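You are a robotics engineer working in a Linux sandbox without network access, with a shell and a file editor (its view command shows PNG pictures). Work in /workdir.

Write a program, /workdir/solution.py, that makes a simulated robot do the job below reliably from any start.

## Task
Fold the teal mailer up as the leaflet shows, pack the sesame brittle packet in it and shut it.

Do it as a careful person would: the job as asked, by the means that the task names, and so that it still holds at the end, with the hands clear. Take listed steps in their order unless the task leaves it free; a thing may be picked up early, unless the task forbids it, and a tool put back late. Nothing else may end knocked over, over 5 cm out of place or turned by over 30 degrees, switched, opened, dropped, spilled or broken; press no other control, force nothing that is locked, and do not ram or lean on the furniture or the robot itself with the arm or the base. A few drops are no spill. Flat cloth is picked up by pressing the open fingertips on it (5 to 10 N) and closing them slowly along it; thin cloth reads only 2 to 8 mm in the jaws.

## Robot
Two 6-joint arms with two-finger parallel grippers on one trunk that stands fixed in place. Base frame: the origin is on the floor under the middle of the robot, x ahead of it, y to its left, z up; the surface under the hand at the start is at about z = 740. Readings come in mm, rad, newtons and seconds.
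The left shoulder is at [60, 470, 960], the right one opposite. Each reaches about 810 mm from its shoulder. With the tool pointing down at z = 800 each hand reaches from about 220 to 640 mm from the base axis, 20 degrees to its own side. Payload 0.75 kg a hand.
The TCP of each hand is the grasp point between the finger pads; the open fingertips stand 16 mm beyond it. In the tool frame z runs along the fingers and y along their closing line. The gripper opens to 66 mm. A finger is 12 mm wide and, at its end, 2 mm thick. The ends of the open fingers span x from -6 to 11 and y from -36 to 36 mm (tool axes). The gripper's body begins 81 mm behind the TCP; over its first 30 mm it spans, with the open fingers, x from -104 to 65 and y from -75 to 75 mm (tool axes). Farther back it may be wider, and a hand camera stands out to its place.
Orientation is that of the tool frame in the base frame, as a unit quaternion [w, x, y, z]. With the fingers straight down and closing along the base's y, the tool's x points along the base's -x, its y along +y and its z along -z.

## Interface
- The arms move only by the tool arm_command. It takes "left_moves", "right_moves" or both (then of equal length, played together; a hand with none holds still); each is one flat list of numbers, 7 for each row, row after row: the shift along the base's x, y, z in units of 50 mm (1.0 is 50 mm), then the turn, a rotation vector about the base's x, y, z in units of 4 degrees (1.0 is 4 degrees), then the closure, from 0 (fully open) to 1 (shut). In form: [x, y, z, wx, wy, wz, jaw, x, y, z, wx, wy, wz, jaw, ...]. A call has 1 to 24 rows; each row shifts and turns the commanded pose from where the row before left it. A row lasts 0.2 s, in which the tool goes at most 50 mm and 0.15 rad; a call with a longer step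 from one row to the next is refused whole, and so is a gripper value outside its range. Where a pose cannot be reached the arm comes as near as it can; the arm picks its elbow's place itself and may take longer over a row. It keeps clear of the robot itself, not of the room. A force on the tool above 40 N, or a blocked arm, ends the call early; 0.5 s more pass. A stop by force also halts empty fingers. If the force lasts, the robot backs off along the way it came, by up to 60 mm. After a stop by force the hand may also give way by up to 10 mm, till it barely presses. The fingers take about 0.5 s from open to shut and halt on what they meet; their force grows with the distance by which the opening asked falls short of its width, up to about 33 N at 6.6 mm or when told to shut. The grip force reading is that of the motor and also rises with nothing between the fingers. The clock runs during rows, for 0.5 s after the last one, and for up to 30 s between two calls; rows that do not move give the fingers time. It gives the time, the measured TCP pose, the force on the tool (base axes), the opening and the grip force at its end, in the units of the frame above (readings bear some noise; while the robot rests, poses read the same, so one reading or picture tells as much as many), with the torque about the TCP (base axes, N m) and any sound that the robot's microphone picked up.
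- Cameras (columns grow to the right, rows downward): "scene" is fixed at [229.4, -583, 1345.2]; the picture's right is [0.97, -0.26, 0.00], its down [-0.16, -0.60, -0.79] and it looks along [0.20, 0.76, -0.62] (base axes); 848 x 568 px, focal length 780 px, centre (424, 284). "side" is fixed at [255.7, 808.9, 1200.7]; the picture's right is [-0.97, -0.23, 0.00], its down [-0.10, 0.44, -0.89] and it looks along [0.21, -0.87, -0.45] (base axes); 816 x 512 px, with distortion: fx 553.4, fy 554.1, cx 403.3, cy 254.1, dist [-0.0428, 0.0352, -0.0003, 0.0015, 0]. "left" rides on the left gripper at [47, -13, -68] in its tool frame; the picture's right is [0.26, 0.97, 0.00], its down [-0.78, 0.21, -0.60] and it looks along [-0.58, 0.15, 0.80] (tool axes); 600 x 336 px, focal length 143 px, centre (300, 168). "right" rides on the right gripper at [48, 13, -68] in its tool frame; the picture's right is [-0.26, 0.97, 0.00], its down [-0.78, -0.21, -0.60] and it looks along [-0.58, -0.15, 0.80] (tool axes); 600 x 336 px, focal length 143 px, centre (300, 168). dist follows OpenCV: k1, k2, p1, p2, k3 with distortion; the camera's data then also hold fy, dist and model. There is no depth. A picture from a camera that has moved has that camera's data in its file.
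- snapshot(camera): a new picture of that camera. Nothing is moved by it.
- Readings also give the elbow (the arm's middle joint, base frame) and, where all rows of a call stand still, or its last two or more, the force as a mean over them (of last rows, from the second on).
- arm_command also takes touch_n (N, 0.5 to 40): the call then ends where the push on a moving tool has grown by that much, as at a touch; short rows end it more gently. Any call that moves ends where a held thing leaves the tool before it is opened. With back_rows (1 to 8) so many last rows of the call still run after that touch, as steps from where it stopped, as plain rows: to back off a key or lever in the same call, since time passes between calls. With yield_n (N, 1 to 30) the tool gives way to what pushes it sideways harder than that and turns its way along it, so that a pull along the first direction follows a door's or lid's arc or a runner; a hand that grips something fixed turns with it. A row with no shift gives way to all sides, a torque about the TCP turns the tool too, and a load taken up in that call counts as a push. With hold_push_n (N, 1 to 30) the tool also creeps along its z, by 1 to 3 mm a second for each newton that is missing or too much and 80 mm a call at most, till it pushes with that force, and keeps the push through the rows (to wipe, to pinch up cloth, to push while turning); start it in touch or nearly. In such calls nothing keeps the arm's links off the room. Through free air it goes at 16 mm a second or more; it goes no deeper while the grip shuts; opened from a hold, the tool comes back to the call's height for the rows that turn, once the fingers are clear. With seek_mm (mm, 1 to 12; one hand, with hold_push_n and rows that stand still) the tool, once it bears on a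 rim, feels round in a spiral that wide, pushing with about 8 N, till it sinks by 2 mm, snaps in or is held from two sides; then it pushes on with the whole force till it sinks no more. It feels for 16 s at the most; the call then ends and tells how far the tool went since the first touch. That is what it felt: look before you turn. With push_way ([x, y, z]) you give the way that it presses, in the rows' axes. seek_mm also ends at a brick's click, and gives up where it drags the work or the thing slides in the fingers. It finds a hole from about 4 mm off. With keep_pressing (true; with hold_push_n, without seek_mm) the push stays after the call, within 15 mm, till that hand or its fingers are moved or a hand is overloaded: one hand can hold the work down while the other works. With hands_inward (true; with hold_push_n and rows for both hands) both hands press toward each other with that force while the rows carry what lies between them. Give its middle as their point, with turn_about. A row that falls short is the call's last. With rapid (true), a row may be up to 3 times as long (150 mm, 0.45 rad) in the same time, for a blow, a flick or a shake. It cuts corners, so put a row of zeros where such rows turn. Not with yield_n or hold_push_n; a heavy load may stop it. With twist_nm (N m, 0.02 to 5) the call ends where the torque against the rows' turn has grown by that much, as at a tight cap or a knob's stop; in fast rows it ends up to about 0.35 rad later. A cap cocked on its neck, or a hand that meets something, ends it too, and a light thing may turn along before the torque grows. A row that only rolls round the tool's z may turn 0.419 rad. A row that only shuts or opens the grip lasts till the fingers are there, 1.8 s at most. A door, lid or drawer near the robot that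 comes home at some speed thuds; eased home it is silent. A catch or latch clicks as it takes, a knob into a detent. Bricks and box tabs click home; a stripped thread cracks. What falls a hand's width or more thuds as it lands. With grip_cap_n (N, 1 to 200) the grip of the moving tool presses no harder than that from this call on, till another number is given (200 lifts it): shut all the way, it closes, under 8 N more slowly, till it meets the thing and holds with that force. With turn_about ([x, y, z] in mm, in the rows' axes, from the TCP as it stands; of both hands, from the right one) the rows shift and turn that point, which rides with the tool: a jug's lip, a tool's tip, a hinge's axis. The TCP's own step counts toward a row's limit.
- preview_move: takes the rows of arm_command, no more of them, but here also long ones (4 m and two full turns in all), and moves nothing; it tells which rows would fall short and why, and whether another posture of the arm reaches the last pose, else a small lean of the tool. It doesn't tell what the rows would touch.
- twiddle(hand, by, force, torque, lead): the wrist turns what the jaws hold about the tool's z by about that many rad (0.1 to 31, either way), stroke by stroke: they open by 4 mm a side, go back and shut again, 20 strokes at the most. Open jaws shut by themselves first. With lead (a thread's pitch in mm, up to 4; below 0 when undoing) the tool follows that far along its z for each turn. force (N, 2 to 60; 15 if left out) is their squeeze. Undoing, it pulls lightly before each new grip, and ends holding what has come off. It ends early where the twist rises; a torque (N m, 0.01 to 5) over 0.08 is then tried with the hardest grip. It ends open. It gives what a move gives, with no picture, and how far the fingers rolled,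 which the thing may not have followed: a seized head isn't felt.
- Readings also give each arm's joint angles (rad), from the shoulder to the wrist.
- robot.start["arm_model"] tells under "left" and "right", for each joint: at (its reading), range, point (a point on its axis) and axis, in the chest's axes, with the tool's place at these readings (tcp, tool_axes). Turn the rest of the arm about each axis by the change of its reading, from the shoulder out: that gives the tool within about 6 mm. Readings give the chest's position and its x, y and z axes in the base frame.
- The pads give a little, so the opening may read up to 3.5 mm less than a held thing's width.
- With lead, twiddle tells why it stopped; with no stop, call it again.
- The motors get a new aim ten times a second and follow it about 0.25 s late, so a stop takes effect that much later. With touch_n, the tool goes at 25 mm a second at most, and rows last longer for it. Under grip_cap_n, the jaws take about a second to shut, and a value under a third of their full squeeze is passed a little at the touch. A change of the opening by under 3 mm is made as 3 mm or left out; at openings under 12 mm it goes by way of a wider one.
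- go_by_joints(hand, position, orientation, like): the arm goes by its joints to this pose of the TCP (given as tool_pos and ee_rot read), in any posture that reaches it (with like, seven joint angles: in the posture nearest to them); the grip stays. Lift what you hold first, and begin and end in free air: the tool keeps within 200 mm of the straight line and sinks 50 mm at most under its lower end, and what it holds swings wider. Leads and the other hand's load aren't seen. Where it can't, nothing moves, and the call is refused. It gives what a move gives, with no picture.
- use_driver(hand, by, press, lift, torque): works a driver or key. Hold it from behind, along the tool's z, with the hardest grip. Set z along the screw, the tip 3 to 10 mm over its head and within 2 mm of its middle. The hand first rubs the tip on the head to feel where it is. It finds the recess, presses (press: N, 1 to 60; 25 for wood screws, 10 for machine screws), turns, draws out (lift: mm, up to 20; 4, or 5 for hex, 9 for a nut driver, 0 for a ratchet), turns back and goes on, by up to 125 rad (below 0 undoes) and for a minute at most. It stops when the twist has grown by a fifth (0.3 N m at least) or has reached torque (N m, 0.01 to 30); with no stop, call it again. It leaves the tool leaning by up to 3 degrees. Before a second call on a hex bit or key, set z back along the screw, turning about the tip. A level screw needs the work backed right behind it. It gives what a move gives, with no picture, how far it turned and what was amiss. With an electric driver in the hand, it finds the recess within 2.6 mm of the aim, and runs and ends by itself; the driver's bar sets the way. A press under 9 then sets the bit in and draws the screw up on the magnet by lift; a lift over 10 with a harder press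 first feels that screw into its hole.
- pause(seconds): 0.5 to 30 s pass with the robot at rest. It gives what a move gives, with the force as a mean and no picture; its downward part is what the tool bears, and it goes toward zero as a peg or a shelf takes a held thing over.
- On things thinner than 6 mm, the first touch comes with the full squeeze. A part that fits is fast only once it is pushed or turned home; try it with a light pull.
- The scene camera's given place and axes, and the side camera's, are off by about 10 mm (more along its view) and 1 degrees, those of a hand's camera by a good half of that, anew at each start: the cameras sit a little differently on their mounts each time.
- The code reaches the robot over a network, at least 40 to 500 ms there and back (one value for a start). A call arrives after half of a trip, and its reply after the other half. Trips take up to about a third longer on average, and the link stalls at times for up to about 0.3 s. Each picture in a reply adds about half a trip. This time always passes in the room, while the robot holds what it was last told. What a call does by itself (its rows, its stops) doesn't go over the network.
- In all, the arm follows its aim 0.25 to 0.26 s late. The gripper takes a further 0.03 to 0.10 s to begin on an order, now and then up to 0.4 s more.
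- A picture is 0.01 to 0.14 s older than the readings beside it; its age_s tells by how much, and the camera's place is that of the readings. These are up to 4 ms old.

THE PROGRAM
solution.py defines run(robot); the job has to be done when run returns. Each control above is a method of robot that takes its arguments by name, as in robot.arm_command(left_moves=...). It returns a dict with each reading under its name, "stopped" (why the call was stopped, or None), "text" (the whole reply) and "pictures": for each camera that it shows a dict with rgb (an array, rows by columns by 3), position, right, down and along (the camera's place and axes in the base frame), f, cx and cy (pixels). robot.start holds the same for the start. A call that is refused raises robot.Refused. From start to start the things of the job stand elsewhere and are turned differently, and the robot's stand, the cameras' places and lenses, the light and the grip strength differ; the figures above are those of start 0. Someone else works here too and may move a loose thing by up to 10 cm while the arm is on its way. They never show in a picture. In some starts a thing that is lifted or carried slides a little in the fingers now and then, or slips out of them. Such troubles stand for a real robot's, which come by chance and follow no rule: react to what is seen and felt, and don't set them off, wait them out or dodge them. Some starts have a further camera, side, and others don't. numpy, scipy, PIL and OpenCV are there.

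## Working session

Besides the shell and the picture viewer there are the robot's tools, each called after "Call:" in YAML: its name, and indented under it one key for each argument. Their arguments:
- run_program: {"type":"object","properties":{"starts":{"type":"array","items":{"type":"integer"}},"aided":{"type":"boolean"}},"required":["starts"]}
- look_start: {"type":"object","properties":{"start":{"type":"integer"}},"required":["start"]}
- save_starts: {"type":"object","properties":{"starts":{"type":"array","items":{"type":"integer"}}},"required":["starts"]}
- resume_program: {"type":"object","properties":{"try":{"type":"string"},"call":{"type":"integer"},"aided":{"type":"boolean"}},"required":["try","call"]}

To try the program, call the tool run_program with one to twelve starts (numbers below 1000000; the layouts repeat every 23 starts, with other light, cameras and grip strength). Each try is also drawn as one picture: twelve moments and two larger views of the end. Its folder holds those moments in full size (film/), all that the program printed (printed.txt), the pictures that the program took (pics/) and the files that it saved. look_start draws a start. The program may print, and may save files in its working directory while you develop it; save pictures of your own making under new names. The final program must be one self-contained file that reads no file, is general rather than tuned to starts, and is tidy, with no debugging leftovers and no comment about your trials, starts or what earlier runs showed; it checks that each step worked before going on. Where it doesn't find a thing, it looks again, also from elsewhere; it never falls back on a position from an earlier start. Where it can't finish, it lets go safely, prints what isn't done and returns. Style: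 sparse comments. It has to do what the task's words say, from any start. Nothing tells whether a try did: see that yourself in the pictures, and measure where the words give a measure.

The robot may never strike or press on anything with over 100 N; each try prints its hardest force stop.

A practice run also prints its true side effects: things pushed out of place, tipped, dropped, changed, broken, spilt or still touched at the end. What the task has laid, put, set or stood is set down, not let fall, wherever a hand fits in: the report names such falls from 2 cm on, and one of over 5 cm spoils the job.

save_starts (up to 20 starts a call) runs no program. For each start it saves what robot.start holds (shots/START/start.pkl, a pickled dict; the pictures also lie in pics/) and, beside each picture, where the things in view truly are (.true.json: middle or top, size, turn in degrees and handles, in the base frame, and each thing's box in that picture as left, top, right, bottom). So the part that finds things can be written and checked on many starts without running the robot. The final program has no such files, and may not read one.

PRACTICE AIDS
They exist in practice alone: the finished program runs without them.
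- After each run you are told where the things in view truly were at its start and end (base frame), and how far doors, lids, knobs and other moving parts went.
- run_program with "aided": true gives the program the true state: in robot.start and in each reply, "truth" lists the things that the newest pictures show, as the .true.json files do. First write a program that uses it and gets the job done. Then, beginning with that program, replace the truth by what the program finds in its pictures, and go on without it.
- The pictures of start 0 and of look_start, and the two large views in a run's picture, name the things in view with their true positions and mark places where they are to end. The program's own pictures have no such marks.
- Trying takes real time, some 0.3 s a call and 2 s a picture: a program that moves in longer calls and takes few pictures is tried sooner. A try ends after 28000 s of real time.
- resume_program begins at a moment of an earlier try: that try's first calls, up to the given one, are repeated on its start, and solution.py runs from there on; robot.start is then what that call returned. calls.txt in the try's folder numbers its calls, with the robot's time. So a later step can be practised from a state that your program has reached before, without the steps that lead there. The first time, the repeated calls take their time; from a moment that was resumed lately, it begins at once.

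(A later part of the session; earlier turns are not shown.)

```bash
cd /workdir && cat core.py
```

```text
import numpy as np
from scipy.spatial.transform import Rotation

TABLE = 740.0
HANDS = ("left", "right")
DOWN = np.array([0.0, 0.0, -1.0])
TIP = np.array([5.5, 0.0, 16.0])
JAW = np.array([0.0, 33.0, 0.0])


class Trouble(Exception):
    """A step did not go as meant; the caller may look again and repeat it."""


def unit(v):
    v = np.asarray(v, float)
    return v / np.linalg.norm(v)


def turn(rotvec):
    return Rotation.from_rotvec(rotvec).as_matrix()


def rotvec(R):
    return Rotation.from_matrix(R).as_rotvec()


def about_z(degrees):
    return turn([0, 0, np.radians(degrees)])


def cos_sin(degrees):
    return np.cos(np.radians(degrees)), np.sin(np.radians(degrees))


def wrap(degrees):
    return (degrees + 180) % 360 - 180


def tool_axes(lean_x, lean_y, camera):
    """Fingers down, the hand leaning by these degrees, its camera side toward that azimuth."""
    z = -unit([np.tan(np.radians(lean_x)), np.tan(np.radians(lean_y)), 1])
    x = np.array([*cos_sin(camera), 0])
    x = unit(x - z * (x @ z))
    return np.stack([x, np.cross(z, x), z], 1)


class Arm:
    """Kinematics of one arm, in the six joints that move."""

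    MOVING = [0, 1, 3, 4, 5, 6]

    def __init__(self, start, name):
        model, chest = start["arm_model"][name], np.array([0, 0, 960.0])
        self.q0 = np.array(model["at"])[self.MOVING]
        self.range = np.array(model["range"])[self.MOVING]
        self.points = np.array(model["point"])[self.MOVING] + chest
        self.axes = np.array([unit(model["axis"][j]) for j in self.MOVING])
        self.cross = [np.cross(np.eye(3), a) for a in self.axes]
        self.p0 = np.array(model["tcp"]) + chest
        self.R0 = Rotation.from_matrix(np.array(model["tool_axes"]).T).as_matrix()

    def chain(self, q):
        R, t, axes, points = np.eye(3), np.zeros(3), [], []
        for axis, point, K, d in zip(self.axes, self.points, self.cross, q - self.q0):
            axes.append(R @ axis)
            points.append(R @ point + t)
            r = np.eye(3) + np.sin(d) * K + (1 - np.cos(d)) * K @ K
            t, R = t + R @ (point - r @ point), R @ r
        return R @ self.p0 + t, R @ self.R0, np.array(axes), np.array(points)

    def pose(self, q):
        return self.chain(q)[:2]

    def solve(self, p, R, q):
        for _ in range(60):
            p1, R1, axes, points = self.chain(q)
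            miss = np.r_[p - p1, 200 * rotvec(R @ R1.T)]
            if np.abs(miss).max() < 0.02:
                break
            J = np.vstack([np.cross(axes, p1 - points).T, 200 * axes.T])
            step = np.linalg.solve(J.T @ J + 4 * np.eye(6), J.T @ miss)
            q = np.clip(q + step * min(1, 0.3 / np.abs(step).max()), *self.range.T)
        return q, np.linalg.norm(miss)

    def posture(self, p, R):
        """Joints for a pose with the wrist unflipped, or None."""
        heading = np.arctan2(*(p - self.points[0])[1::-1]) - np.arctan2(*(self.p0 - self.points[0])[1::-1])
        for roll in (0, 2, -2):
            seed = np.array([self.q0[0] + heading * self.axes[0, 2], 0.6, 1.2, 0, 1.3, roll])
            q, miss = self.solve(p, R, seed)
            if miss < 1 and abs(q[3]) < 2 and q[4] > 0.15:
                return q
        return None


class Hand:
    """Turns wanted joint angles into rows that make up for the soft joints' sag and friction."""

    STIFFNESS = np.array([220, 235, 260, 75, 100, 30.0])

    def __init__(self, start, name):
        self.name, self.arm = name, Arm(start, name)
        self.read(start)
        self.q = self.measured.copy()
        self.sent = (self.p, self.R)
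        self.sense, self.bias, self.push = np.zeros(6), np.zeros(6), np.zeros(3)
        self.tip, self.jaw = TIP, 0.0

    def read(self, reply):
        w, x, y, z = reply[self.name + "_ee_rot"]
        self.p = np.array(reply[self.name + "_tool_pos"], float)
        self.R = Rotation.from_quat([x, y, z, w]).as_matrix()
        self.force = np.array(reply[self.name + "_wrist_force"], float)
        self.opening = reply[self.name + "_opening"]
        self.measured = self.arm.solve(self.p, self.R, np.array(reply[self.name + "_joint angles"])[Arm.MOVING])[0]

    def at(self):
        return self.p + self.R @ self.tip

    def aim(self):
        p, R = self.arm.pose(self.q)
        return p + R @ self.tip, R

    def command(self, q):
        p, R, axes, points = self.arm.chain(q)
        reach = np.hypot(*(points[4] - points[1])[:2])
        sag = np.array([0, -0.055 * reach, -5.5, 2, 0, 1.5])
        friction = np.array([2.8, 9 + 0.024 * reach, 7.3, 3.5, 4.7, 3.5])
        load = np.cross(axes, p + R @ self.tip - points) @ self.push / self.STIFFNESS
        return self.arm.pose(q + self.bias + (sag + friction * self.sense + load) / 1000)

    def row(self, q, jaw, push):
        self.q, self.jaw, self.push = q, jaw, push
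        (p0, R0), (p, R) = self.sent, self.command(q)
        self.sent = (p, R)
        return np.r_[(p - p0) / 50, rotvec(R @ R0.T) / np.radians(4), jaw]

    def give(self, force):
        """How far the fingertip yields to a force."""
        p, R, axes, points = self.arm.chain(self.q)
        J = np.cross(axes, p + R @ self.tip - points)
        return J.T @ (J @ force / self.STIFFNESS) / 1000

    def line(self, way, step):
        """Joint path through waypoints (tip, axes, jaw, push); what is None or left out stays."""
        now, q, path = [*self.aim(), self.jaw, self.push], self.q, []
        for point in way:
            new = [old if v is None else np.asarray(v, float) for v, old in zip([*point, *[None] * 4], now)]
            shift, spin = new[0] - now[0], rotvec(new[1] @ now[1].T)
            n = int(max((np.linalg.norm(shift) + 20 * np.linalg.norm(spin)) / step, np.linalg.norm(spin) / 0.1)) + 1
            for k in np.arange(1, n + 1) / n:
                R = turn(spin * k) @ now[1]
                q, miss = self.arm.solve(now[0] + shift * k - R @ self.tip, R, q)
                if miss > 1:
                    raise Trouble(f"the {self.name} arm cannot reach {np.round(new[0])}")
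                path.append((q, float(now[2] + (new[2] - now[2]) * k), now[3] + (new[3] - now[3]) * k))
            now = new
        return path

    def swing(self, tip, R, jaw):
        """Joint path straight to a pose, for travel through free air."""
        goal = self.arm.posture(tip - R @ self.tip, R)
        if goal is None:
            raise Trouble(f"the {self.name} arm cannot reach {np.round(tip)}")
        n = int(np.max(np.abs(goal - self.q) / [0.07, 0.07, 0.08, 0.12, 0.12, 0.13])) + 2
        return [(self.q + (goal - self.q) * k / n, jaw, np.zeros(3)) for k in range(1, n + 1)]


class Rig:
    """Both hands and the calls that move them."""

    def __init__(self, robot):
        self.robot = robot
        self.left, self.right = self.hands = [Hand(robot.start, name) for name in HANDS]

    def take(self, reply):
        for hand in self.hands:
            hand.read(reply)
        return reply

    def play(self, paths, learn=False, **options):
        n = max(len(path) for path in paths.values())
        rows, settled = {}, {}
        for hand, path in paths.items():
            path = [(hand.q, hand.jaw, hand.push)] + path + [path[-1]] * (n - len(path))
            steps = np.diff([q for q, _, _ in path], axis=0)
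            rows[hand], run = [], np.zeros(6)
            for point, step in zip(path, [steps[0], *steps]):
                sense = np.where(np.abs(step) > 3e-4, np.sign(step), hand.sense)
                run = np.where(sense == hand.sense, run, 0) + np.abs(step)
                hand.sense = sense
                rows[hand].append(hand.row(*point))
            settled[hand] = run > 0.008
        size = np.max([np.maximum(np.linalg.norm(r[:, :3], axis=1), np.linalg.norm(r[:, 3:6], axis=1) / 2.14)
                       for r in map(np.array, rows.values())], axis=0)
        cuts = (size * 1.01).astype(int) + 1
        for hand in rows:
            rows[hand] = np.array(rows[hand])
            rows[hand][:, :6] /= cuts[:, None]
            rows[hand] = np.repeat(rows[hand], cuts, axis=0)
        for first in range(0, cuts.sum(), 24):
            moves = {hand.name + "_moves": r[first:first + 24].ravel().tolist() for hand, r in rows.items()}
            reply = self.take(self.robot.arm_command(**moves, **options))
            if reply["stopped"] or "out of reach" in reply["text"]:
                for hand in rows:
                    hand.q, hand.sent, hand.push = hand.measured.copy(), (hand.p, hand.R), np.zeros(3)
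                    hand.jaw = float(rows[hand][first, 6])
                raise Trouble(reply["stopped"] or "an arm fell short")
        if learn:
            for hand in paths:
                hand.bias += 0.8 * np.where(settled[hand], hand.q - hand.measured, 0)
        return reply

    def move(self, hand, *way, step=20, **options):
        return self.play({hand: hand.line(way, step)}, **options)

    def press(self, hand, force, *way, rows=10, step=3, **options):
        """Have the robot keep up a push (a vector), at rest or along a way, and take over where it ends."""
        force = np.asarray(force, float)
        creep = unit(hand.give(force))
        self.move(hand, *way, *[()] * rows, step=step, hold_push_n=float(force @ creep), push_way=creep.tolist(),
                  **options)
        hand.q, hand.push = hand.measured.copy(), force
        shift = (hand.command(hand.q)[0] - hand.sent[0]) @ force / (creep @ force)
        hand.sent = (hand.sent[0] + shift * creep, hand.sent[1])

    def start_at(self, hand, tip, R):
        hand.q = hand.arm.posture(tip - R @ hand.tip, R)
        hand.sense = np.sign(hand.q - hand.measured)
        p, R = hand.sent = hand.command(hand.q)
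        x, y, z, w = Rotation.from_matrix(R).as_quat().tolist()
        self.take(self.robot.go_by_joints(hand=hand.name, position=p.tolist(), orientation=[w, x, y, z],
                                          like=np.insert(hand.q, 2, 0).tolist()))
```

```bash
cd /workdir && cat steps.py && cat dev.py && cat solution.py && cat lg
```

```text
from core import *


class Hinge:
    """A crease, seen from the place on it where a finger works: points by angle and radius."""

    def __init__(self, point, out, up=(0, 0, 1), camera=0, aside=(0, 0)):
        self.point, self.out, self.up, self.aside = (np.array(v, float) for v in (point, out, up, aside))
        self.camera = camera

    def along(self, angle):
        c, s = cos_sin(angle)
        return c * self.out + s * self.up

    def at(self, angle, radius):
        return self.point + radius * self.along(angle)

    def lean(self, lean):
        """A number leans the hand outward from the hinge; a tuple gives its axes in full."""
        return (*self.out[:2] * lean + self.aside, self.camera) if np.isscalar(lean) else lean

    def force(self, angle, inward, around):
        return -inward * self.along(angle) + around * self.along(angle + 90)


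class Job(Rig):
    HOME = {"left": (330, 270, 990), "right": (330, -230, 990)}

    def __init__(self, robot):
        super().__init__(robot)
        self.pose, self.angle = None, {}

    def way(self, vector):
        return about_z(self.pose[2]) @ np.asarray(vector, float)

    def place(self, point):
        return np.array([*self.pose[:2], TABLE]) + self.way(point)

    def local(self, hand):
        return about_z(-self.pose[2]) @ (hand.at() - self.place((0, 0, 0)))

    def axes(self, lean_u, lean_v, camera):
        return self.way(tool_axes(lean_u, lean_v, camera))

    def go(self, hand, *way, **options):
        """Move through waypoints (tip, axes, jaw, push) given in the mailer's frame."""
        def world(point=None, axes=None, jaw=None, push=None):
            return (None if point is None else self.place(point), None if axes is None else self.axes(*axes),
                    jaw, None if push is None else self.way(push))
        return self.move(hand, *[world(*w) for w in way], **options)

    def enter(self, hand, point, axes, jaw, tip, height=130, via=(0, 0), clear=14):
        """Travel to a place high over a point and come down to just above it."""
        hand.tip, point = tip, np.array(point, float)
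        high = np.array([point[0] + via[0], point[1] + via[1], height])
        low = np.array([high[0], high[1], point[2] + clear + 25])
        self.play({hand: hand.swing(self.place(high), self.axes(*axes), jaw)})
        self.go(hand, (low,), (point + [0, 0, clear],), step=25, learn=True)

    def leave(self, hand, height=130, via=(0, 0)):
        here = self.local(hand)
        self.go(hand, (here + [0, 0, 4], None, None, (0, 0, 0)), (here + [*via, 25],),
                ((here[0] + via[0], here[1] + via[1], height),), step=30, learn=True)

    def home(self, *hands):
        for hand in hands:
            hand.tip = TIP
        self.play({h: h.swing(np.array(self.HOME[h.name]), tool_axes(0, 0, 180), 0) for h in hands}, learn=True)

    def hold(self, hand, point, axes, force=15, **entry):
        self.enter(hand, (*point, 3), axes, 1, TIP, **entry)
        self.go(hand, ((*point, 7),), step=6)
        self.press(hand, DOWN * force, keep_pressing=True)
        self.note("hold", hand)

    def arc(self, hand, hinge, *stations, step=15, **options):
        """Carry the fingertip round a hinge through stations (angle, radius, lean, force inward, force around)."""
        rows = [np.r_[a, r, hinge.lean(lean), inward, around] for a, r, lean, inward, around in stations]
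        rows = rows[:1] + [a + (b - a) * k for a, b in zip(rows, rows[1:])
                           for k in np.linspace(0, 1, int(abs(b[0] - a[0]) / 10) + 2)[1:]]
        return self.go(hand, *[(hinge.at(a, r), lean, None, hinge.force(a, inward, around))
                               for a, r, *lean, inward, around in rows], step=step, **options)

    def find_edge(self, hand, hinge, length, lean, inward, opening=66):
        """Land the open hand's outer finger outside a panel and slide it against the edge; gives its radius."""
        side = np.sign(tool_axes(0, 0, hinge.camera)[:, 1] @ hinge.out)
        outside = hinge.at(0, length + 10)
        self.enter(hand, outside, hinge.lean(lean), 1 - opening / 66, TIP + side * JAW * opening / 66)
        self.go(hand, (outside + [0, 0, 5],), step=6)
        self.press(hand, DOWN * 3)
        hinge.point[2] = self.local(hand)[2]
        self.note("landed", hand)
        self.press(hand, DOWN * 3, (self.place(hinge.at(0, length - 6)),), rows=0)
        self.press(hand, DOWN * 2.5 + self.way(hinge.force(0, inward, 0)), rows=8)
        self.note("edge", hand)
        return (self.local(hand) - hinge.point) @ hinge.out

    def peel(self, hand, hinge, length, angle, inward=11, around=2):
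        """Raise a flat panel's edge by friction till its crease gives."""
        r = self.find_edge(hand, hinge, length, 20, inward)
        self.arc(hand, hinge, (4, r, 20, inward, 0.6), (14, r, 20, inward, around), (angle, r, 20, inward, around), step=12)
        self.note("peel", hand)
        self.arc(hand, hinge, (angle * 0.7, r, 20, inward / 2, 0), (angle * 0.45, r, 20, 0, 0),
                 (angle * 0.25, r + 4, 20, 0, 0), (angle * 0.25, r + 18, 20, 0, 0), step=12)
        self.note("peeled", hand)
        return r

    def slip_under(self, hand, hinge, edge, lean, overlap=7):
        self.go(hand, (hinge.at(0, edge + 14) + [0, 0, 8], hinge.lean(lean)), (hinge.at(0, edge + 10) + [0, 0, 2.5],),
                step=8)
        self.go(hand, (hinge.at(0, edge - overlap) + [0, 0, 2.5],), step=5)
        self.note("under", hand)

    def wall(self, name, height):
        """Where the front or back wall stands at a height, along the box's width."""
        return (54 + height / np.tan(np.radians(self.angle[name]))) * (1 if name == "back" else -1)

    def side_of(self, hand):
        return 1 if hand is self.right else -1

    def clamp(self, hand, force=10):
        """Pinch the front wall and press the box down by it."""
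        s = self.side_of(hand)
        point = np.array([44 * s, self.wall("front", 35), 35])
        self.enter(hand, point, (35 * s, 0, -90 - 90 * s), 0.4, TIP, height=120, clear=30, via=(0, -4))
        self.go(hand, (point,), (None, None, 1), (), (), step=8)
        self.press(hand, DOWN * force, rows=8)
        self.note("clamped", hand)

    def unclamp(self, hand):
        here = self.local(hand)
        self.go(hand, (None, None, None, (0, 0, 0)), (None, None, 0.5), (), (here + [0, 0, 40],),
                (here + [30 * self.side_of(hand), -20, 90],), learn=True)

    def fold_ear(self, hand, name):
        s, back = self.side_of(hand), name == "back"
        hinge = Hinge((82.4 * s, self.wall(name, 35), 26), (s, 0, 0), (0, -1 if back else 1, 0))
        if back:
            way = [(-25, 45, 45, 0), (45, 42, 45, -5), (80, 45, 40, -11), (90, 45, 30, -18), (100, 45, 20, -21),
                   (120, 40, 15, -26), (150, 38, 12, -30)]
        else:
            way = [(-35, 42, 20, -8), (45, 40, 20, -8), (120, 38, 20, -8), (150, 38, 15, -2)]
        way = [(a, r, (s * u, v, -90 - 90 * s), 0, 2.5 * (a > 0)) for a, r, u, v in way]
        self.enter(hand, hinge.at(*way[0][:2]), way[0][2], 1, TIP, height=110, via=(25 * s, 0))
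        self.arc(hand, hinge, *way[:2])
        self.note("ear 45", hand)
        self.arc(hand, hinge, *way[1:], step=12)
        self.note("ear 150", hand)
        self.arc(hand, hinge, (157, *way[-1][1:]))
        self.robot.pause(seconds=5)
        self.note("ear 157", hand)
        lean = way[-2][2]
        self.go(hand, *[(hinge.at(a, r) + [0, 0, z], lean, None, (0, 0, 0))
                        for a, r, z in ((140, 40, 0), (115, 44, 3), (100, 50, 14), (95, 54, 35))], step=12)
        self.go(hand, ((130 * s, -20, 110),))
        self.note("ear free", hand)

    def raise_side(self, hand):
        s = self.side_of(hand)
        foot = Hinge((85.9 * s, -22, 0), (s, 0, 0), camera=90, aside=(0, -15))
        top = Hinge((82.5 * s, -12, 54), (s, 0, 0), camera=90, aside=(0, -15))
        r = self.find_edge(hand, foot, 116, 17, 11, opening=33)
        self.arc(hand, foot, (4, r, 17, 11, 0.6), (14, r, 17, 11, 2), (30, r, 17, 10, 2), step=12)
        self.note("side 30", hand)
        self.arc(hand, foot, (40, r - 3, 17, 8, 2), (60, r - 14, 17, 2, 2.3))
        self.note("side 60", hand)
        self.arc(hand, foot, (70, r - 18, 15, 0, 2.3), (85, r - 20, 12, 0, 2.3))
        self.note("side 85", hand)
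        self.arc(hand, top, (100, 42, 10, 0, 4), (140, 40, 10, 0, 5.5))
        self.note("top 140", hand)
        self.arc(hand, top, (150, 40, 10, 0, 5.5), (195, 40, 5, 0, 5.5))
        self.robot.pause(seconds=5)
        self.note("top 195", hand)
        self.arc(hand, top, (180, 40, 5, 0, 0), (100, 42, 10, 0, 0), (50, 48, 10, 0, 0), (50, 80, 10, 0, 0))
        self.note("side free", hand)

    def lock_side(self, hand):
        s = self.side_of(hand)
        top = Hinge((82.5 * s, -12, 54), (s, 0, 0), camera=90, aside=(0, -15))
        inner = -s * np.sign(tool_axes(0, 0, 90)[0, 1])
        hand.tip, way = TIP, []
        for angle, around in ((35, 0), (60, 2), (90, 3), (120, 4), (150, 5), (180, 5), (200, 5), (220, 4), (240, 2), (255, 0)):
            tip = top.at(angle, 40 if angle > 50 else 52)
            opening = 48 if angle < 190 else 87.3 - s * tip[0]
            way.append((tip + [s * opening / 2, 0, 0], top.lean(0), 1 - opening / 66, top.force(angle, 0, around)))
        self.go(hand, (way[0][0] + [10 * s, 0, 40], *way[0][1:]), way[0])
        self.go(hand, *way[1:6], step=12)
        self.note("roll 180", hand)
        self.go(hand, *way[6:8], step=5)
        self.note("roll 220", hand)
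        self.go(hand, *way[8:], step=4)
        self.note("roll 255", hand)
        self.go(hand, ((81 * s, -12, 16), None, 1), (), (), ())
        self.note(f"pinched {hand.opening}", hand)
        self.go(hand, (None, None, 0.6), (), ((81 * s, -12, 100),))
        self.note("side done", hand)

    def along_lid(self, length):
        """A point on the middle line of lid and tuck, this far from the lid's crease, and the slope there."""
        point, slope = np.array([0, 54, 1.4]), 0
        for name, part in (("back", 53), ("lid", min(length, 104.6)), ("tuck", max(length - 104.6, 0))):
            slope += self.angle[name] if part else 0
            point += part * np.array([0, *cos_sin(slope)])
        return point, slope

    def carry(self, hand, goal, camera=180):
        """Take the box by its standing tuck and set it down elsewhere."""
        point, slope = self.along_lid(128)
        axes = (-20 if hand is self.left else 20, 90 - slope, camera)
        back = -tool_axes(*axes)[:, 2]
        hand.tip = TIP
        self.play({hand: hand.swing(self.place(point + 60 * back), self.axes(*axes), 0)})
        self.go(hand, (point,), step=12, learn=True)
        self.go(hand, (None, None, 1), (), ())
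        self.note("gripped", hand)
        self.go(hand, (point + [0, 0, 14],), step=7)
        start, way = self.pose, []
        change = np.array([*(goal[:2] - start[:2]), wrap(goal[2] - start[2])])
        for k in np.linspace(0, 1, 5)[1:]:
            self.pose = start + k * change
            way.append((self.place(point + [0, 0, 14]), self.axes(*axes)))
        self.move(hand, *way)
        self.note("carried", hand)
        self.go(hand, (point + [0, 0, 4],), (point - [0, 0, 2],), step=4)
        self.go(hand, (None, None, 0.8), (None, None, 0), (), (point + 60 * back,))

    def drag(self, spots, goal):
        """Slide the flat blank to a pose under two fingertips."""
        for hand, (point, axes) in spots.items():
            self.enter(hand, (*point, 3), axes, 1, TIP, height=70)
            self.go(hand, ((*point, 7),), step=6)
        for hand in spots:
            self.press(hand, DOWN * 7, rows=7)
        change = np.array([*(goal[:2] - self.pose[:2]), wrap(goal[2] - self.pose[2])])
        n = int(np.linalg.norm(change[:2]) / 9 + abs(change[2]) / 4) + 3
        poses = self.pose + change * np.linspace(0, 1, n)[:, None]
        ways = {}
        for hand in spots:
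            track = np.array([[*p[:2], TABLE] + about_z(p[2]) @ self.local(hand) for p in poses])
            pulls = [3.5 * unit(d) + DOWN * 7 for d in np.diff(track, axis=0)]
            ways[hand] = [(track[0], None, None, pulls[0])] + [(p, None, None, f) for p, f in zip(track[1:], pulls)]
        self.play({hand: hand.line(way, 50) for hand, way in ways.items()})
        self.pose = poses[-1]
        self.note("dragged", hand)
        self.play({h: h.line([(h.at(), None, None, DOWN * 4), (h.at() - DOWN * 8, None, None, (0, 0, 0)), (h.at() - DOWN * 50,)], 12)
                   for h in spots})
import sys,os,pickle; sys.path.insert(0,'/workdir')
from steps import *
np.set_printoptions(precision=1,suppress=True,linewidth=200)
AB={'front wall':'F','back wall':'B','lid':'lid','tuck flap':'T'}
for w,k in (('left','-'),('right','+')):
    AB.update({f'{w} front ear':'fe'+k,f'{w} back ear':'be'+k,f'{w} outer wall':'o'+k,f'{w} wall top':'t'+k,f'{w} inner wall':'i'+k,f'{w} lid wing':'w'+k})
LONG={'F':'front','B':'back','T':'tuck',**{a+k:b+k for k in '-+' for a,b in dict(fe='fear',be='bear',o='outer',t='top',i='inner',w='wing').items()}}
class Spy:
    def __init__(s,r,d): s.r=r; s.d=d; s.start=r.start; s.Refused=r.Refused
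    def __getattr__(s,k):
        def f(*a,**kw):
            r=getattr(s.r,k)(*a,**kw); s.d.calls+=1; s.d.upd(r)
            ex=[l for l in r.get('text','').split('\n') if l and not l.startswith(('left_','right_','time','chest','left joints','right joints'))]
            if ex and k!='snapshot': s.d.P('  >',s.d.calls,ex)
            return r
        return f
class Dev(Job):
    def __init__(s,robot,resume=None):
        s.fake=type(robot).__name__=='Fake'; log=open('log.txt','w')
        if resume:
            s.__dict__.update(pickle.load(open(f'/workdir/tmp/ck/{resume}.pkl','rb')))
            if s.fake: robot.restore(s)
        else:
            s.calls=0; s.truth={}; s.upd(robot.start); Job.__init__(s,robot); s.sync()
        s.log=log; s.robot=Spy(robot,s)
        if s.fake: robot.job=s
    def upd(s,r):
        for t in r.get('truth',[]): s.truth[t['name'].replace('teal mailer ','')]=t
    def P(s,*a): print(*a,file=s.log,flush=True)
    def true_pose(s): m=s.truth['teal mailer']; return np.array([*m['centre'][:2],m['yaw']],float)
    def sync(s,expect=None,**ang):
        if s.fake and s.pose is not None:
            if expect is not None: s.pose=np.array(expect,float)
            s.angle={**getattr(s,'angle',{}),**ang}
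        else: s.pose=s.true_pose(); s.angle={LONG.get(k,k):v for k,v in s.angles().items()}
    def angles(s): return {AB[k]:v['now'] for k,v in s.truth.items() if k in AB and 'now' in v}
    def note(s,tag,hand=None):
        t=s.truth['teal mailer'].get('tilt')
        s.P(s.calls,tag,' '.join(f'{k}={v:.0f}' for k,v in sorted(s.angles().items()) if abs(v)>1.4),'@',*s.true_pose().astype(int),*(['tilt',t] if t else []),*([s.local(hand),'F',s.net(hand),'max',*[int(np.linalg.norm(h.force)) for h in s.hands]] if hand else []))
    def net(s,h): return (about_z(-s.pose[2])@h.force).round().astype(int)
    def snap(s,c):
        r=s.robot.snapshot(camera=c); return r['pictures'][c]
    def ck(s,name):
        s.P('CK',name,s.calls,os.getcwd())
        if not s.fake: pickle.dump({k:v for k,v in s.__dict__.items() if k not in('robot','log','fake')},open(f'/workdir/tmp/ck/{name}.pkl','wb'))
import sys; sys.path.insert(0,'/workdir')
from dev import *
def run(robot):
    j=Dev(robot,'k'); L,R=j.hands
    j.home(R); j.go(L,((-150,0,250),)); j.carry(L,np.array([425,100,-90.])); j.go(L,((-150,-50,250),)); j.snap('scene'); j.sync(); j.note('moved')
    j.clamp(L); j.sync(); j.ck('l')
    j.raise_side(R); j.ck('m'); j.lock_side(R); j.snap('scene'); j.ck('n')
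#!/bin/bash
R=$(ls -d /workdir/runs/* | tail -1); cut -c1-${1:-230} $R/log.txt
```

```bash
cd /workdir && cat dry.py && cat scan.py && cat tmp/s.py && cat hull.py && cat tools.py && ls . runs tmp
```

```text
import traceback,sys,os,pickle,json,runpy,numpy as np
sys.path.insert(0,'/workdir')
from xlib import *
class Fake:
    class Refused(Exception): pass
    def __init__(s,n):
        s.start=pickle.load(open(f'/workdir/shots/{n}/start.pkl','rb')); T={}
        for c in ['scene','side','left','right']:
            for t in json.load(open(f'/workdir/shots/{n}/pics/000_{c}.true.json'))['things']: T[t['name']]=t
        s.start['truth']=list(T.values()); s.A={h:Arm(s.start,h) for h in H}
        s.p={h:np.array(s.start[h+'_tool_pos']) for h in H}; s.R={h:quat(s.start[h+'_ee_rot']) for h in H}
        s.qc={h:s.A[h].q0.copy() for h in H}; s.q={h:s.A[h].q0.copy() for h in H}; s.n=0; s.j={h:0 for h in H}
    def restore(s,x):
        for a in x.hands:
            h=a.name; s.p[h],s.R[h]=a.sent; s.qc[h]=a.q.copy(); s.q[h]=a.measured.copy(); s.j[h]=a.jaw
        s.start['truth']=list(x.truth.values()); s.n=x.calls
    def lag(s,h):
        P=s.A[h].fk(s.q[h],True)[3]; r=np.hypot(*(P[4]-P[1])[:2]); b=np.array([0,-.055*r,-5.5,2,0,1.5])/1000; d=np.array([2.8,9+.024*r,7.3,3.5,4.7,3.5])/1000
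        return np.clip(s.q[h],s.qc[h]-b-d,s.qc[h]-b+d)
    def check(s):
        from hull import clash
        for k,v in clash(s.A,s.q,s.j).items():
            if v<s.worst.get(k,8): s.worst[k]=v
    def state(s):
        r=dict(s.start); s.n+=1; r['text']=''; r['stopped']=None
        for h in H:
            p,R=s.A[h].fk(s.q[h]); o=33*(1-s.j[h]); low=min((p+R@[x,y,16])[2] for x in (0,11) for y in (-o,o))
            p[2]+=max(0,740-low); q=Rot.from_matrix(R).as_quat()
            r[h+'_tool_pos']=list(p); r[h+'_ee_rot']=[q[3],*q[:3]]; r[h+'_joint angles']=list(np.insert(s.q[h],2,0)); r[h+'_opening']=2*o
        return r
    def arm_command(s,**k):
        s.worst={}; n=len(k.get('left_moves') or k['right_moves'])//7; assert n<=24
        for i in range(n):
            for h in H:
                if h+'_moves' not in k: continue
                w=np.reshape(k[h+'_moves'],(-1,7))[i]
                assert np.linalg.norm(w[:3])<=1 and np.linalg.norm(w[3:6])*D(4)<=.15 and 0<=w[6]<=1
                s.p[h]=s.p[h]+w[:3]*50; s.R[h]=rv(w[3:6]*D(4))@s.R[h]; s.j[h]=w[6]
                s.qc[h],e=s.A[h].ik(s.p[h],s.R[h],s.qc[h])
                if e>1 or abs(s.qc[h][4])<.12: s.worst[h+' ik/sing']=s.qc[h][4]
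                s.q[h]=s.lag(h)
            s.check()
        if s.worst: print('call',s.n+1,'line',[f.lineno for f in traceback.extract_stack() if 'solution' in f.filename],{a:round(float(b),2) for a,b in s.worst.items()})
        return s.state()
    def snapshot(s,camera): s.n+=1; return {'pictures':s.start['pictures'],'truth':s.start['truth']}
    def go_by_joints(s,hand,position,orientation,like):
        s.p[hand]=np.array(position); s.R[hand]=quat(orientation); s.qc[hand]=s.q[hand]=np.array(like)[J6]; return s.state()
    def pause(s,seconds): return s.state()
    def preview_move(s,**k): return {"text":""}
if __name__=='__main__':
    os.makedirs('/workdir/tmp/dry',exist_ok=True); os.chdir('/workdir/tmp/dry')
    f=Fake(int(sys.argv[1])); runpy.run_path('/workdir/solution.py')['run'](f); print('dry ok',f.n)
import sys,pickle,itertools; sys.path.insert(0,'/workdir')
from steps import *
from hull import fingers,BODY,cKDTree
import vis
np.set_printoptions(precision=0,suppress=True,linewidth=200)
S=pickle.load(open('/workdir/shots/19/start.pkl','rb')); A={h:Arm(S,h) for h in HANDS}
GR={}
for n,(_,_,_,p) in vis.PANELS.items():
    g=np.stack(np.meshgrid(np.arange(-203,203,5.),np.arange(-110,262,5.)),-1).reshape(-1,2); g=g[vis.inside(p,g)]
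    GR[n]=np.vstack([np.c_[g,0*g[:,0]],vis.RIMS[n][0]])
FLAT=['base','outer-','outer+','top-','top+','inner-','inner+']; BACK=['back','lid','tuck','wing-','wing+','bear-','bear+']
def mailer(pose,ang,skip=()):
    ang={**{k[:-1]+s:v for k,v in ang.items() if k[-1]=='*' for s in '+-'},**ang}
    return cKDTree(np.vstack([GR[n]@R.T+t for n,(R,t) in vis.frames(pose,ang).items() if n not in skip]))
def config(h,pose,point,axes,jaw=1,tip=TIP):
    Z=about_z(pose[2]); R=Z@tool_axes(*axes); t=np.array([*pose[:2],740])+Z@point; q=A[h].posture(t-R@tip,R)
    if q is None: return None
    p,R,J,P=A[h].chain(q); H=np.vstack([fingers(jaw),BODY])@R.T+p
    L=np.vstack([np.linspace(P[2],P[4],16),np.linspace(P[4],p-R[:,2]*190,3)])
    d=lambda a:np.hypot(np.maximum(a[:,0]-177,0),np.maximum(a[:,2]-833,0)).min()
    l=(H-[*pose[:2],740])@Z; k=(np.abs(l[:,0])<np.interp(l[:,2],[0,53,55,77,101,137,153,206,207],[133,133,77,105,119,119,75,70,0]))
    return dict(q=q,vmax=l[k,1].max() if k.any() else -99,H=H,L=L,far=H[np.linalg.norm(H-t,axis=1)>30],room=min(d(H)-15,d(L)-50,H[-len(BODY):,2].min()-745),
                joint=min(np.degrees(q[4]),(175-abs(np.degrees(q[5])))/2,np.degrees(A[h].range[2,1]-q[2])/2))
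def gap(a,b):
    ta,tb=cKDTree(a['H']),cKDTree(b['H'])
    return min(ta.query(b['H'],distance_upper_bound=80)[0].min()-8,ta.query(b['L'])[0].min()-35,tb.query(a['L'])[0].min()-35,cKDTree(a['L']).query(b['L'])[0].min()-70)
def show(C,M):
    for k in ('joint','room','vmax'): print(k,np.array([c[k] if c else -99 for c in C]))
    print('mailer',np.array([m.query(c['far'])[0].min() if c else -99 for c,m in zip(C,M)]))
def holders(h,pose,C,M,points,lu,lv,cams=range(-180,180,30),top=6,lid=True):
    o=[]
    for pt,a in itertools.product(points,itertools.product(lu,lv,cams)):
        c=config(h,pose,(*pt,3)[:3],a); c2=c and config(h,pose,(*pt[:2],100),a)
        if not c2: continue
        r=[min(c['joint'],c2['joint']),c['room'],min(m.query(c['far'])[0].min() for m in M)*1.5,65-c['vmax'] if lid else 99]
        if min(r)>-1: r.append(min(gap(c,w) for w in C if w)); o.append((min(r),sum(np.minimum(r,30)),pt,a,np.array(r)))
    for x in sorted(o,key=lambda x:-x[0]-.1*x[1])[:top]: print(x[2:])
import sys; sys.path.insert(0,'/workdir')
from scan import *
np.set_printoptions(precision=2)
for y in (100,70,40,10):
  for l in ((5,-15),(0,-15),(0,-25)):
    c=config('right',(415,y,-90),(44+16,-10,25),(*l,90)); c2=config('right',(415,y,-90),(44+16,-10,95),(*l,90)); print(y,l,c and c['q'],c2 and c2['q'])
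import numpy as np
from scipy.spatial import cKDTree
def box(x,y,z,d=12):
    g=[np.linspace(a,b,max(2,int((b-a)/d)+2)) for a,b in (x,y,z)]; P=np.stack(np.meshgrid(*g),-1).reshape(-1,3)
    return P[np.any([(P[:,i]==g[i][0])|(P[:,i]==g[i][-1]) for i in range(3)],0)]
def fingers(j):
    o=33*(1-j); P=[]
    for d in np.linspace(0,97,17):
        for x in np.linspace(.5-min(d*.55,32),10.5+min(d*.19,14),4):
            for y in (o+d*.08,o+min(2+d*.5,75-o,42)): P+=[(x,y,16-d),(x,-y,16-d)]
    return np.array(P)
BODY=np.vstack([box((-35,35),(-75,75),(-111,-81)),box((-104,-35),(-30,30),(-125,-81)),box((35,65),(-30,30),(-100,-58)),box((-35,35),(-35,35),(-190,-111))])
def cloud(A,q,j):
    p,R,J,P=A.fk(q,True); H=np.vstack([fingers(j),BODY])@R.T+p; H[:,2]+=max(0,740-H[:-len(BODY),2].min())
    return H,np.vstack([np.linspace(P[2],P[4],16),np.linspace(P[4],p-R[:,2]*190,3)])
def clash(A,q,j):
    C={h:cloud(A[h],q[h],j[h]) for h in A}; o={}
    (a,la),(b,lb)=C.values(); ta,tb=cKDTree(a),cKDTree(b)
    o['hands']=min(ta.query(b)[0].min()-8,ta.query(lb)[0].min()-35,tb.query(la)[0].min()-35,cKDTree(la).query(lb)[0].min()-70)
    for h,(a,l) in C.items():
        o[h+' table']=a[-len(BODY):,2].min()-740
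        d=lambda a:np.hypot(np.maximum(a[:,0]-177,0),np.maximum(a[:,2]-833,0)).min()
        o[h+' platform']=min(d(a)-15,d(l)-50)
    return o
import cv2, numpy as np, json, glob, os, sys
def montage(files, out, scale=1.0, cols=2, crop=None):
    ims=[]
    for f in files:
        im=cv2.imread(f) if isinstance(f,str) else f
        if crop: im=im[crop[1]:crop[3],crop[0]:crop[2]]
        im=cv2.resize(im,None,fx=scale,fy=scale,interpolation=cv2.INTER_CUBIC if scale>1 else cv2.INTER_AREA)
        if isinstance(f,str): cv2.putText(im,os.path.basename(f)[:-4],(3,14),0,0.5,(0,255,255),1)
        ims.append(im)
    h=max(i.shape[0] for i in ims); w=max(i.shape[1] for i in ims)
    rows=(len(ims)+cols-1)//cols
    M=np.zeros((rows*h,cols*w,3),np.uint8)
    for k,i in enumerate(ims): M[k//cols*h:k//cols*h+i.shape[0],k%cols*w:k%cols*w+i.shape[1]]=i
    cv2.imwrite(out,M)
if __name__=='__main__':
    import argparse
    p=argparse.ArgumentParser(); p.add_argument('files',nargs='+'); p.add_argument('-s',type=float,default=1); p.add_argument('-c',type=int,default=2); p.add_argument('-x',default=None); p.add_argument('-o',default='/workdir/tmp/m.png')
    a=p.parse_args(); montage(a.files,a.o,a.s,a.c,[int(v) for v in a.x.split(',')] if a.x else None)
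.:
__pycache__
core.py
dev.py
dry.py
hull.py
kin.py
lg
ortho.py
pics
runs
scan.py
shots
solution.py
start0
steps.py
tmp
tools.py
vis.py
xlib.py

runs:
003_start0
004_start0
005_start19
006_start19
007_start19
008_start19
009_start19
010_start19
011_start19
012_start19
013_start19
014_start19
015_start19
016_start19
017_start19
018_start19
019_start19
020_start19
021_start19
022_start19
023_start19
024_start19
025_start19
025_start3
026_start19
027_start19
028_start19
029_start19
030_start19
031_start19
032_start19
033_start19
034_start19
035_start19

tmp:
a1.py
a2.py
a3.py
a4.py
all.png
ck
dry
exp_lidlift.py
fits19.pkl
fr.py
geo.py
leaf.png
leaf0.png
m.png
map.py
rect.py
s.py
true_poses.json
```

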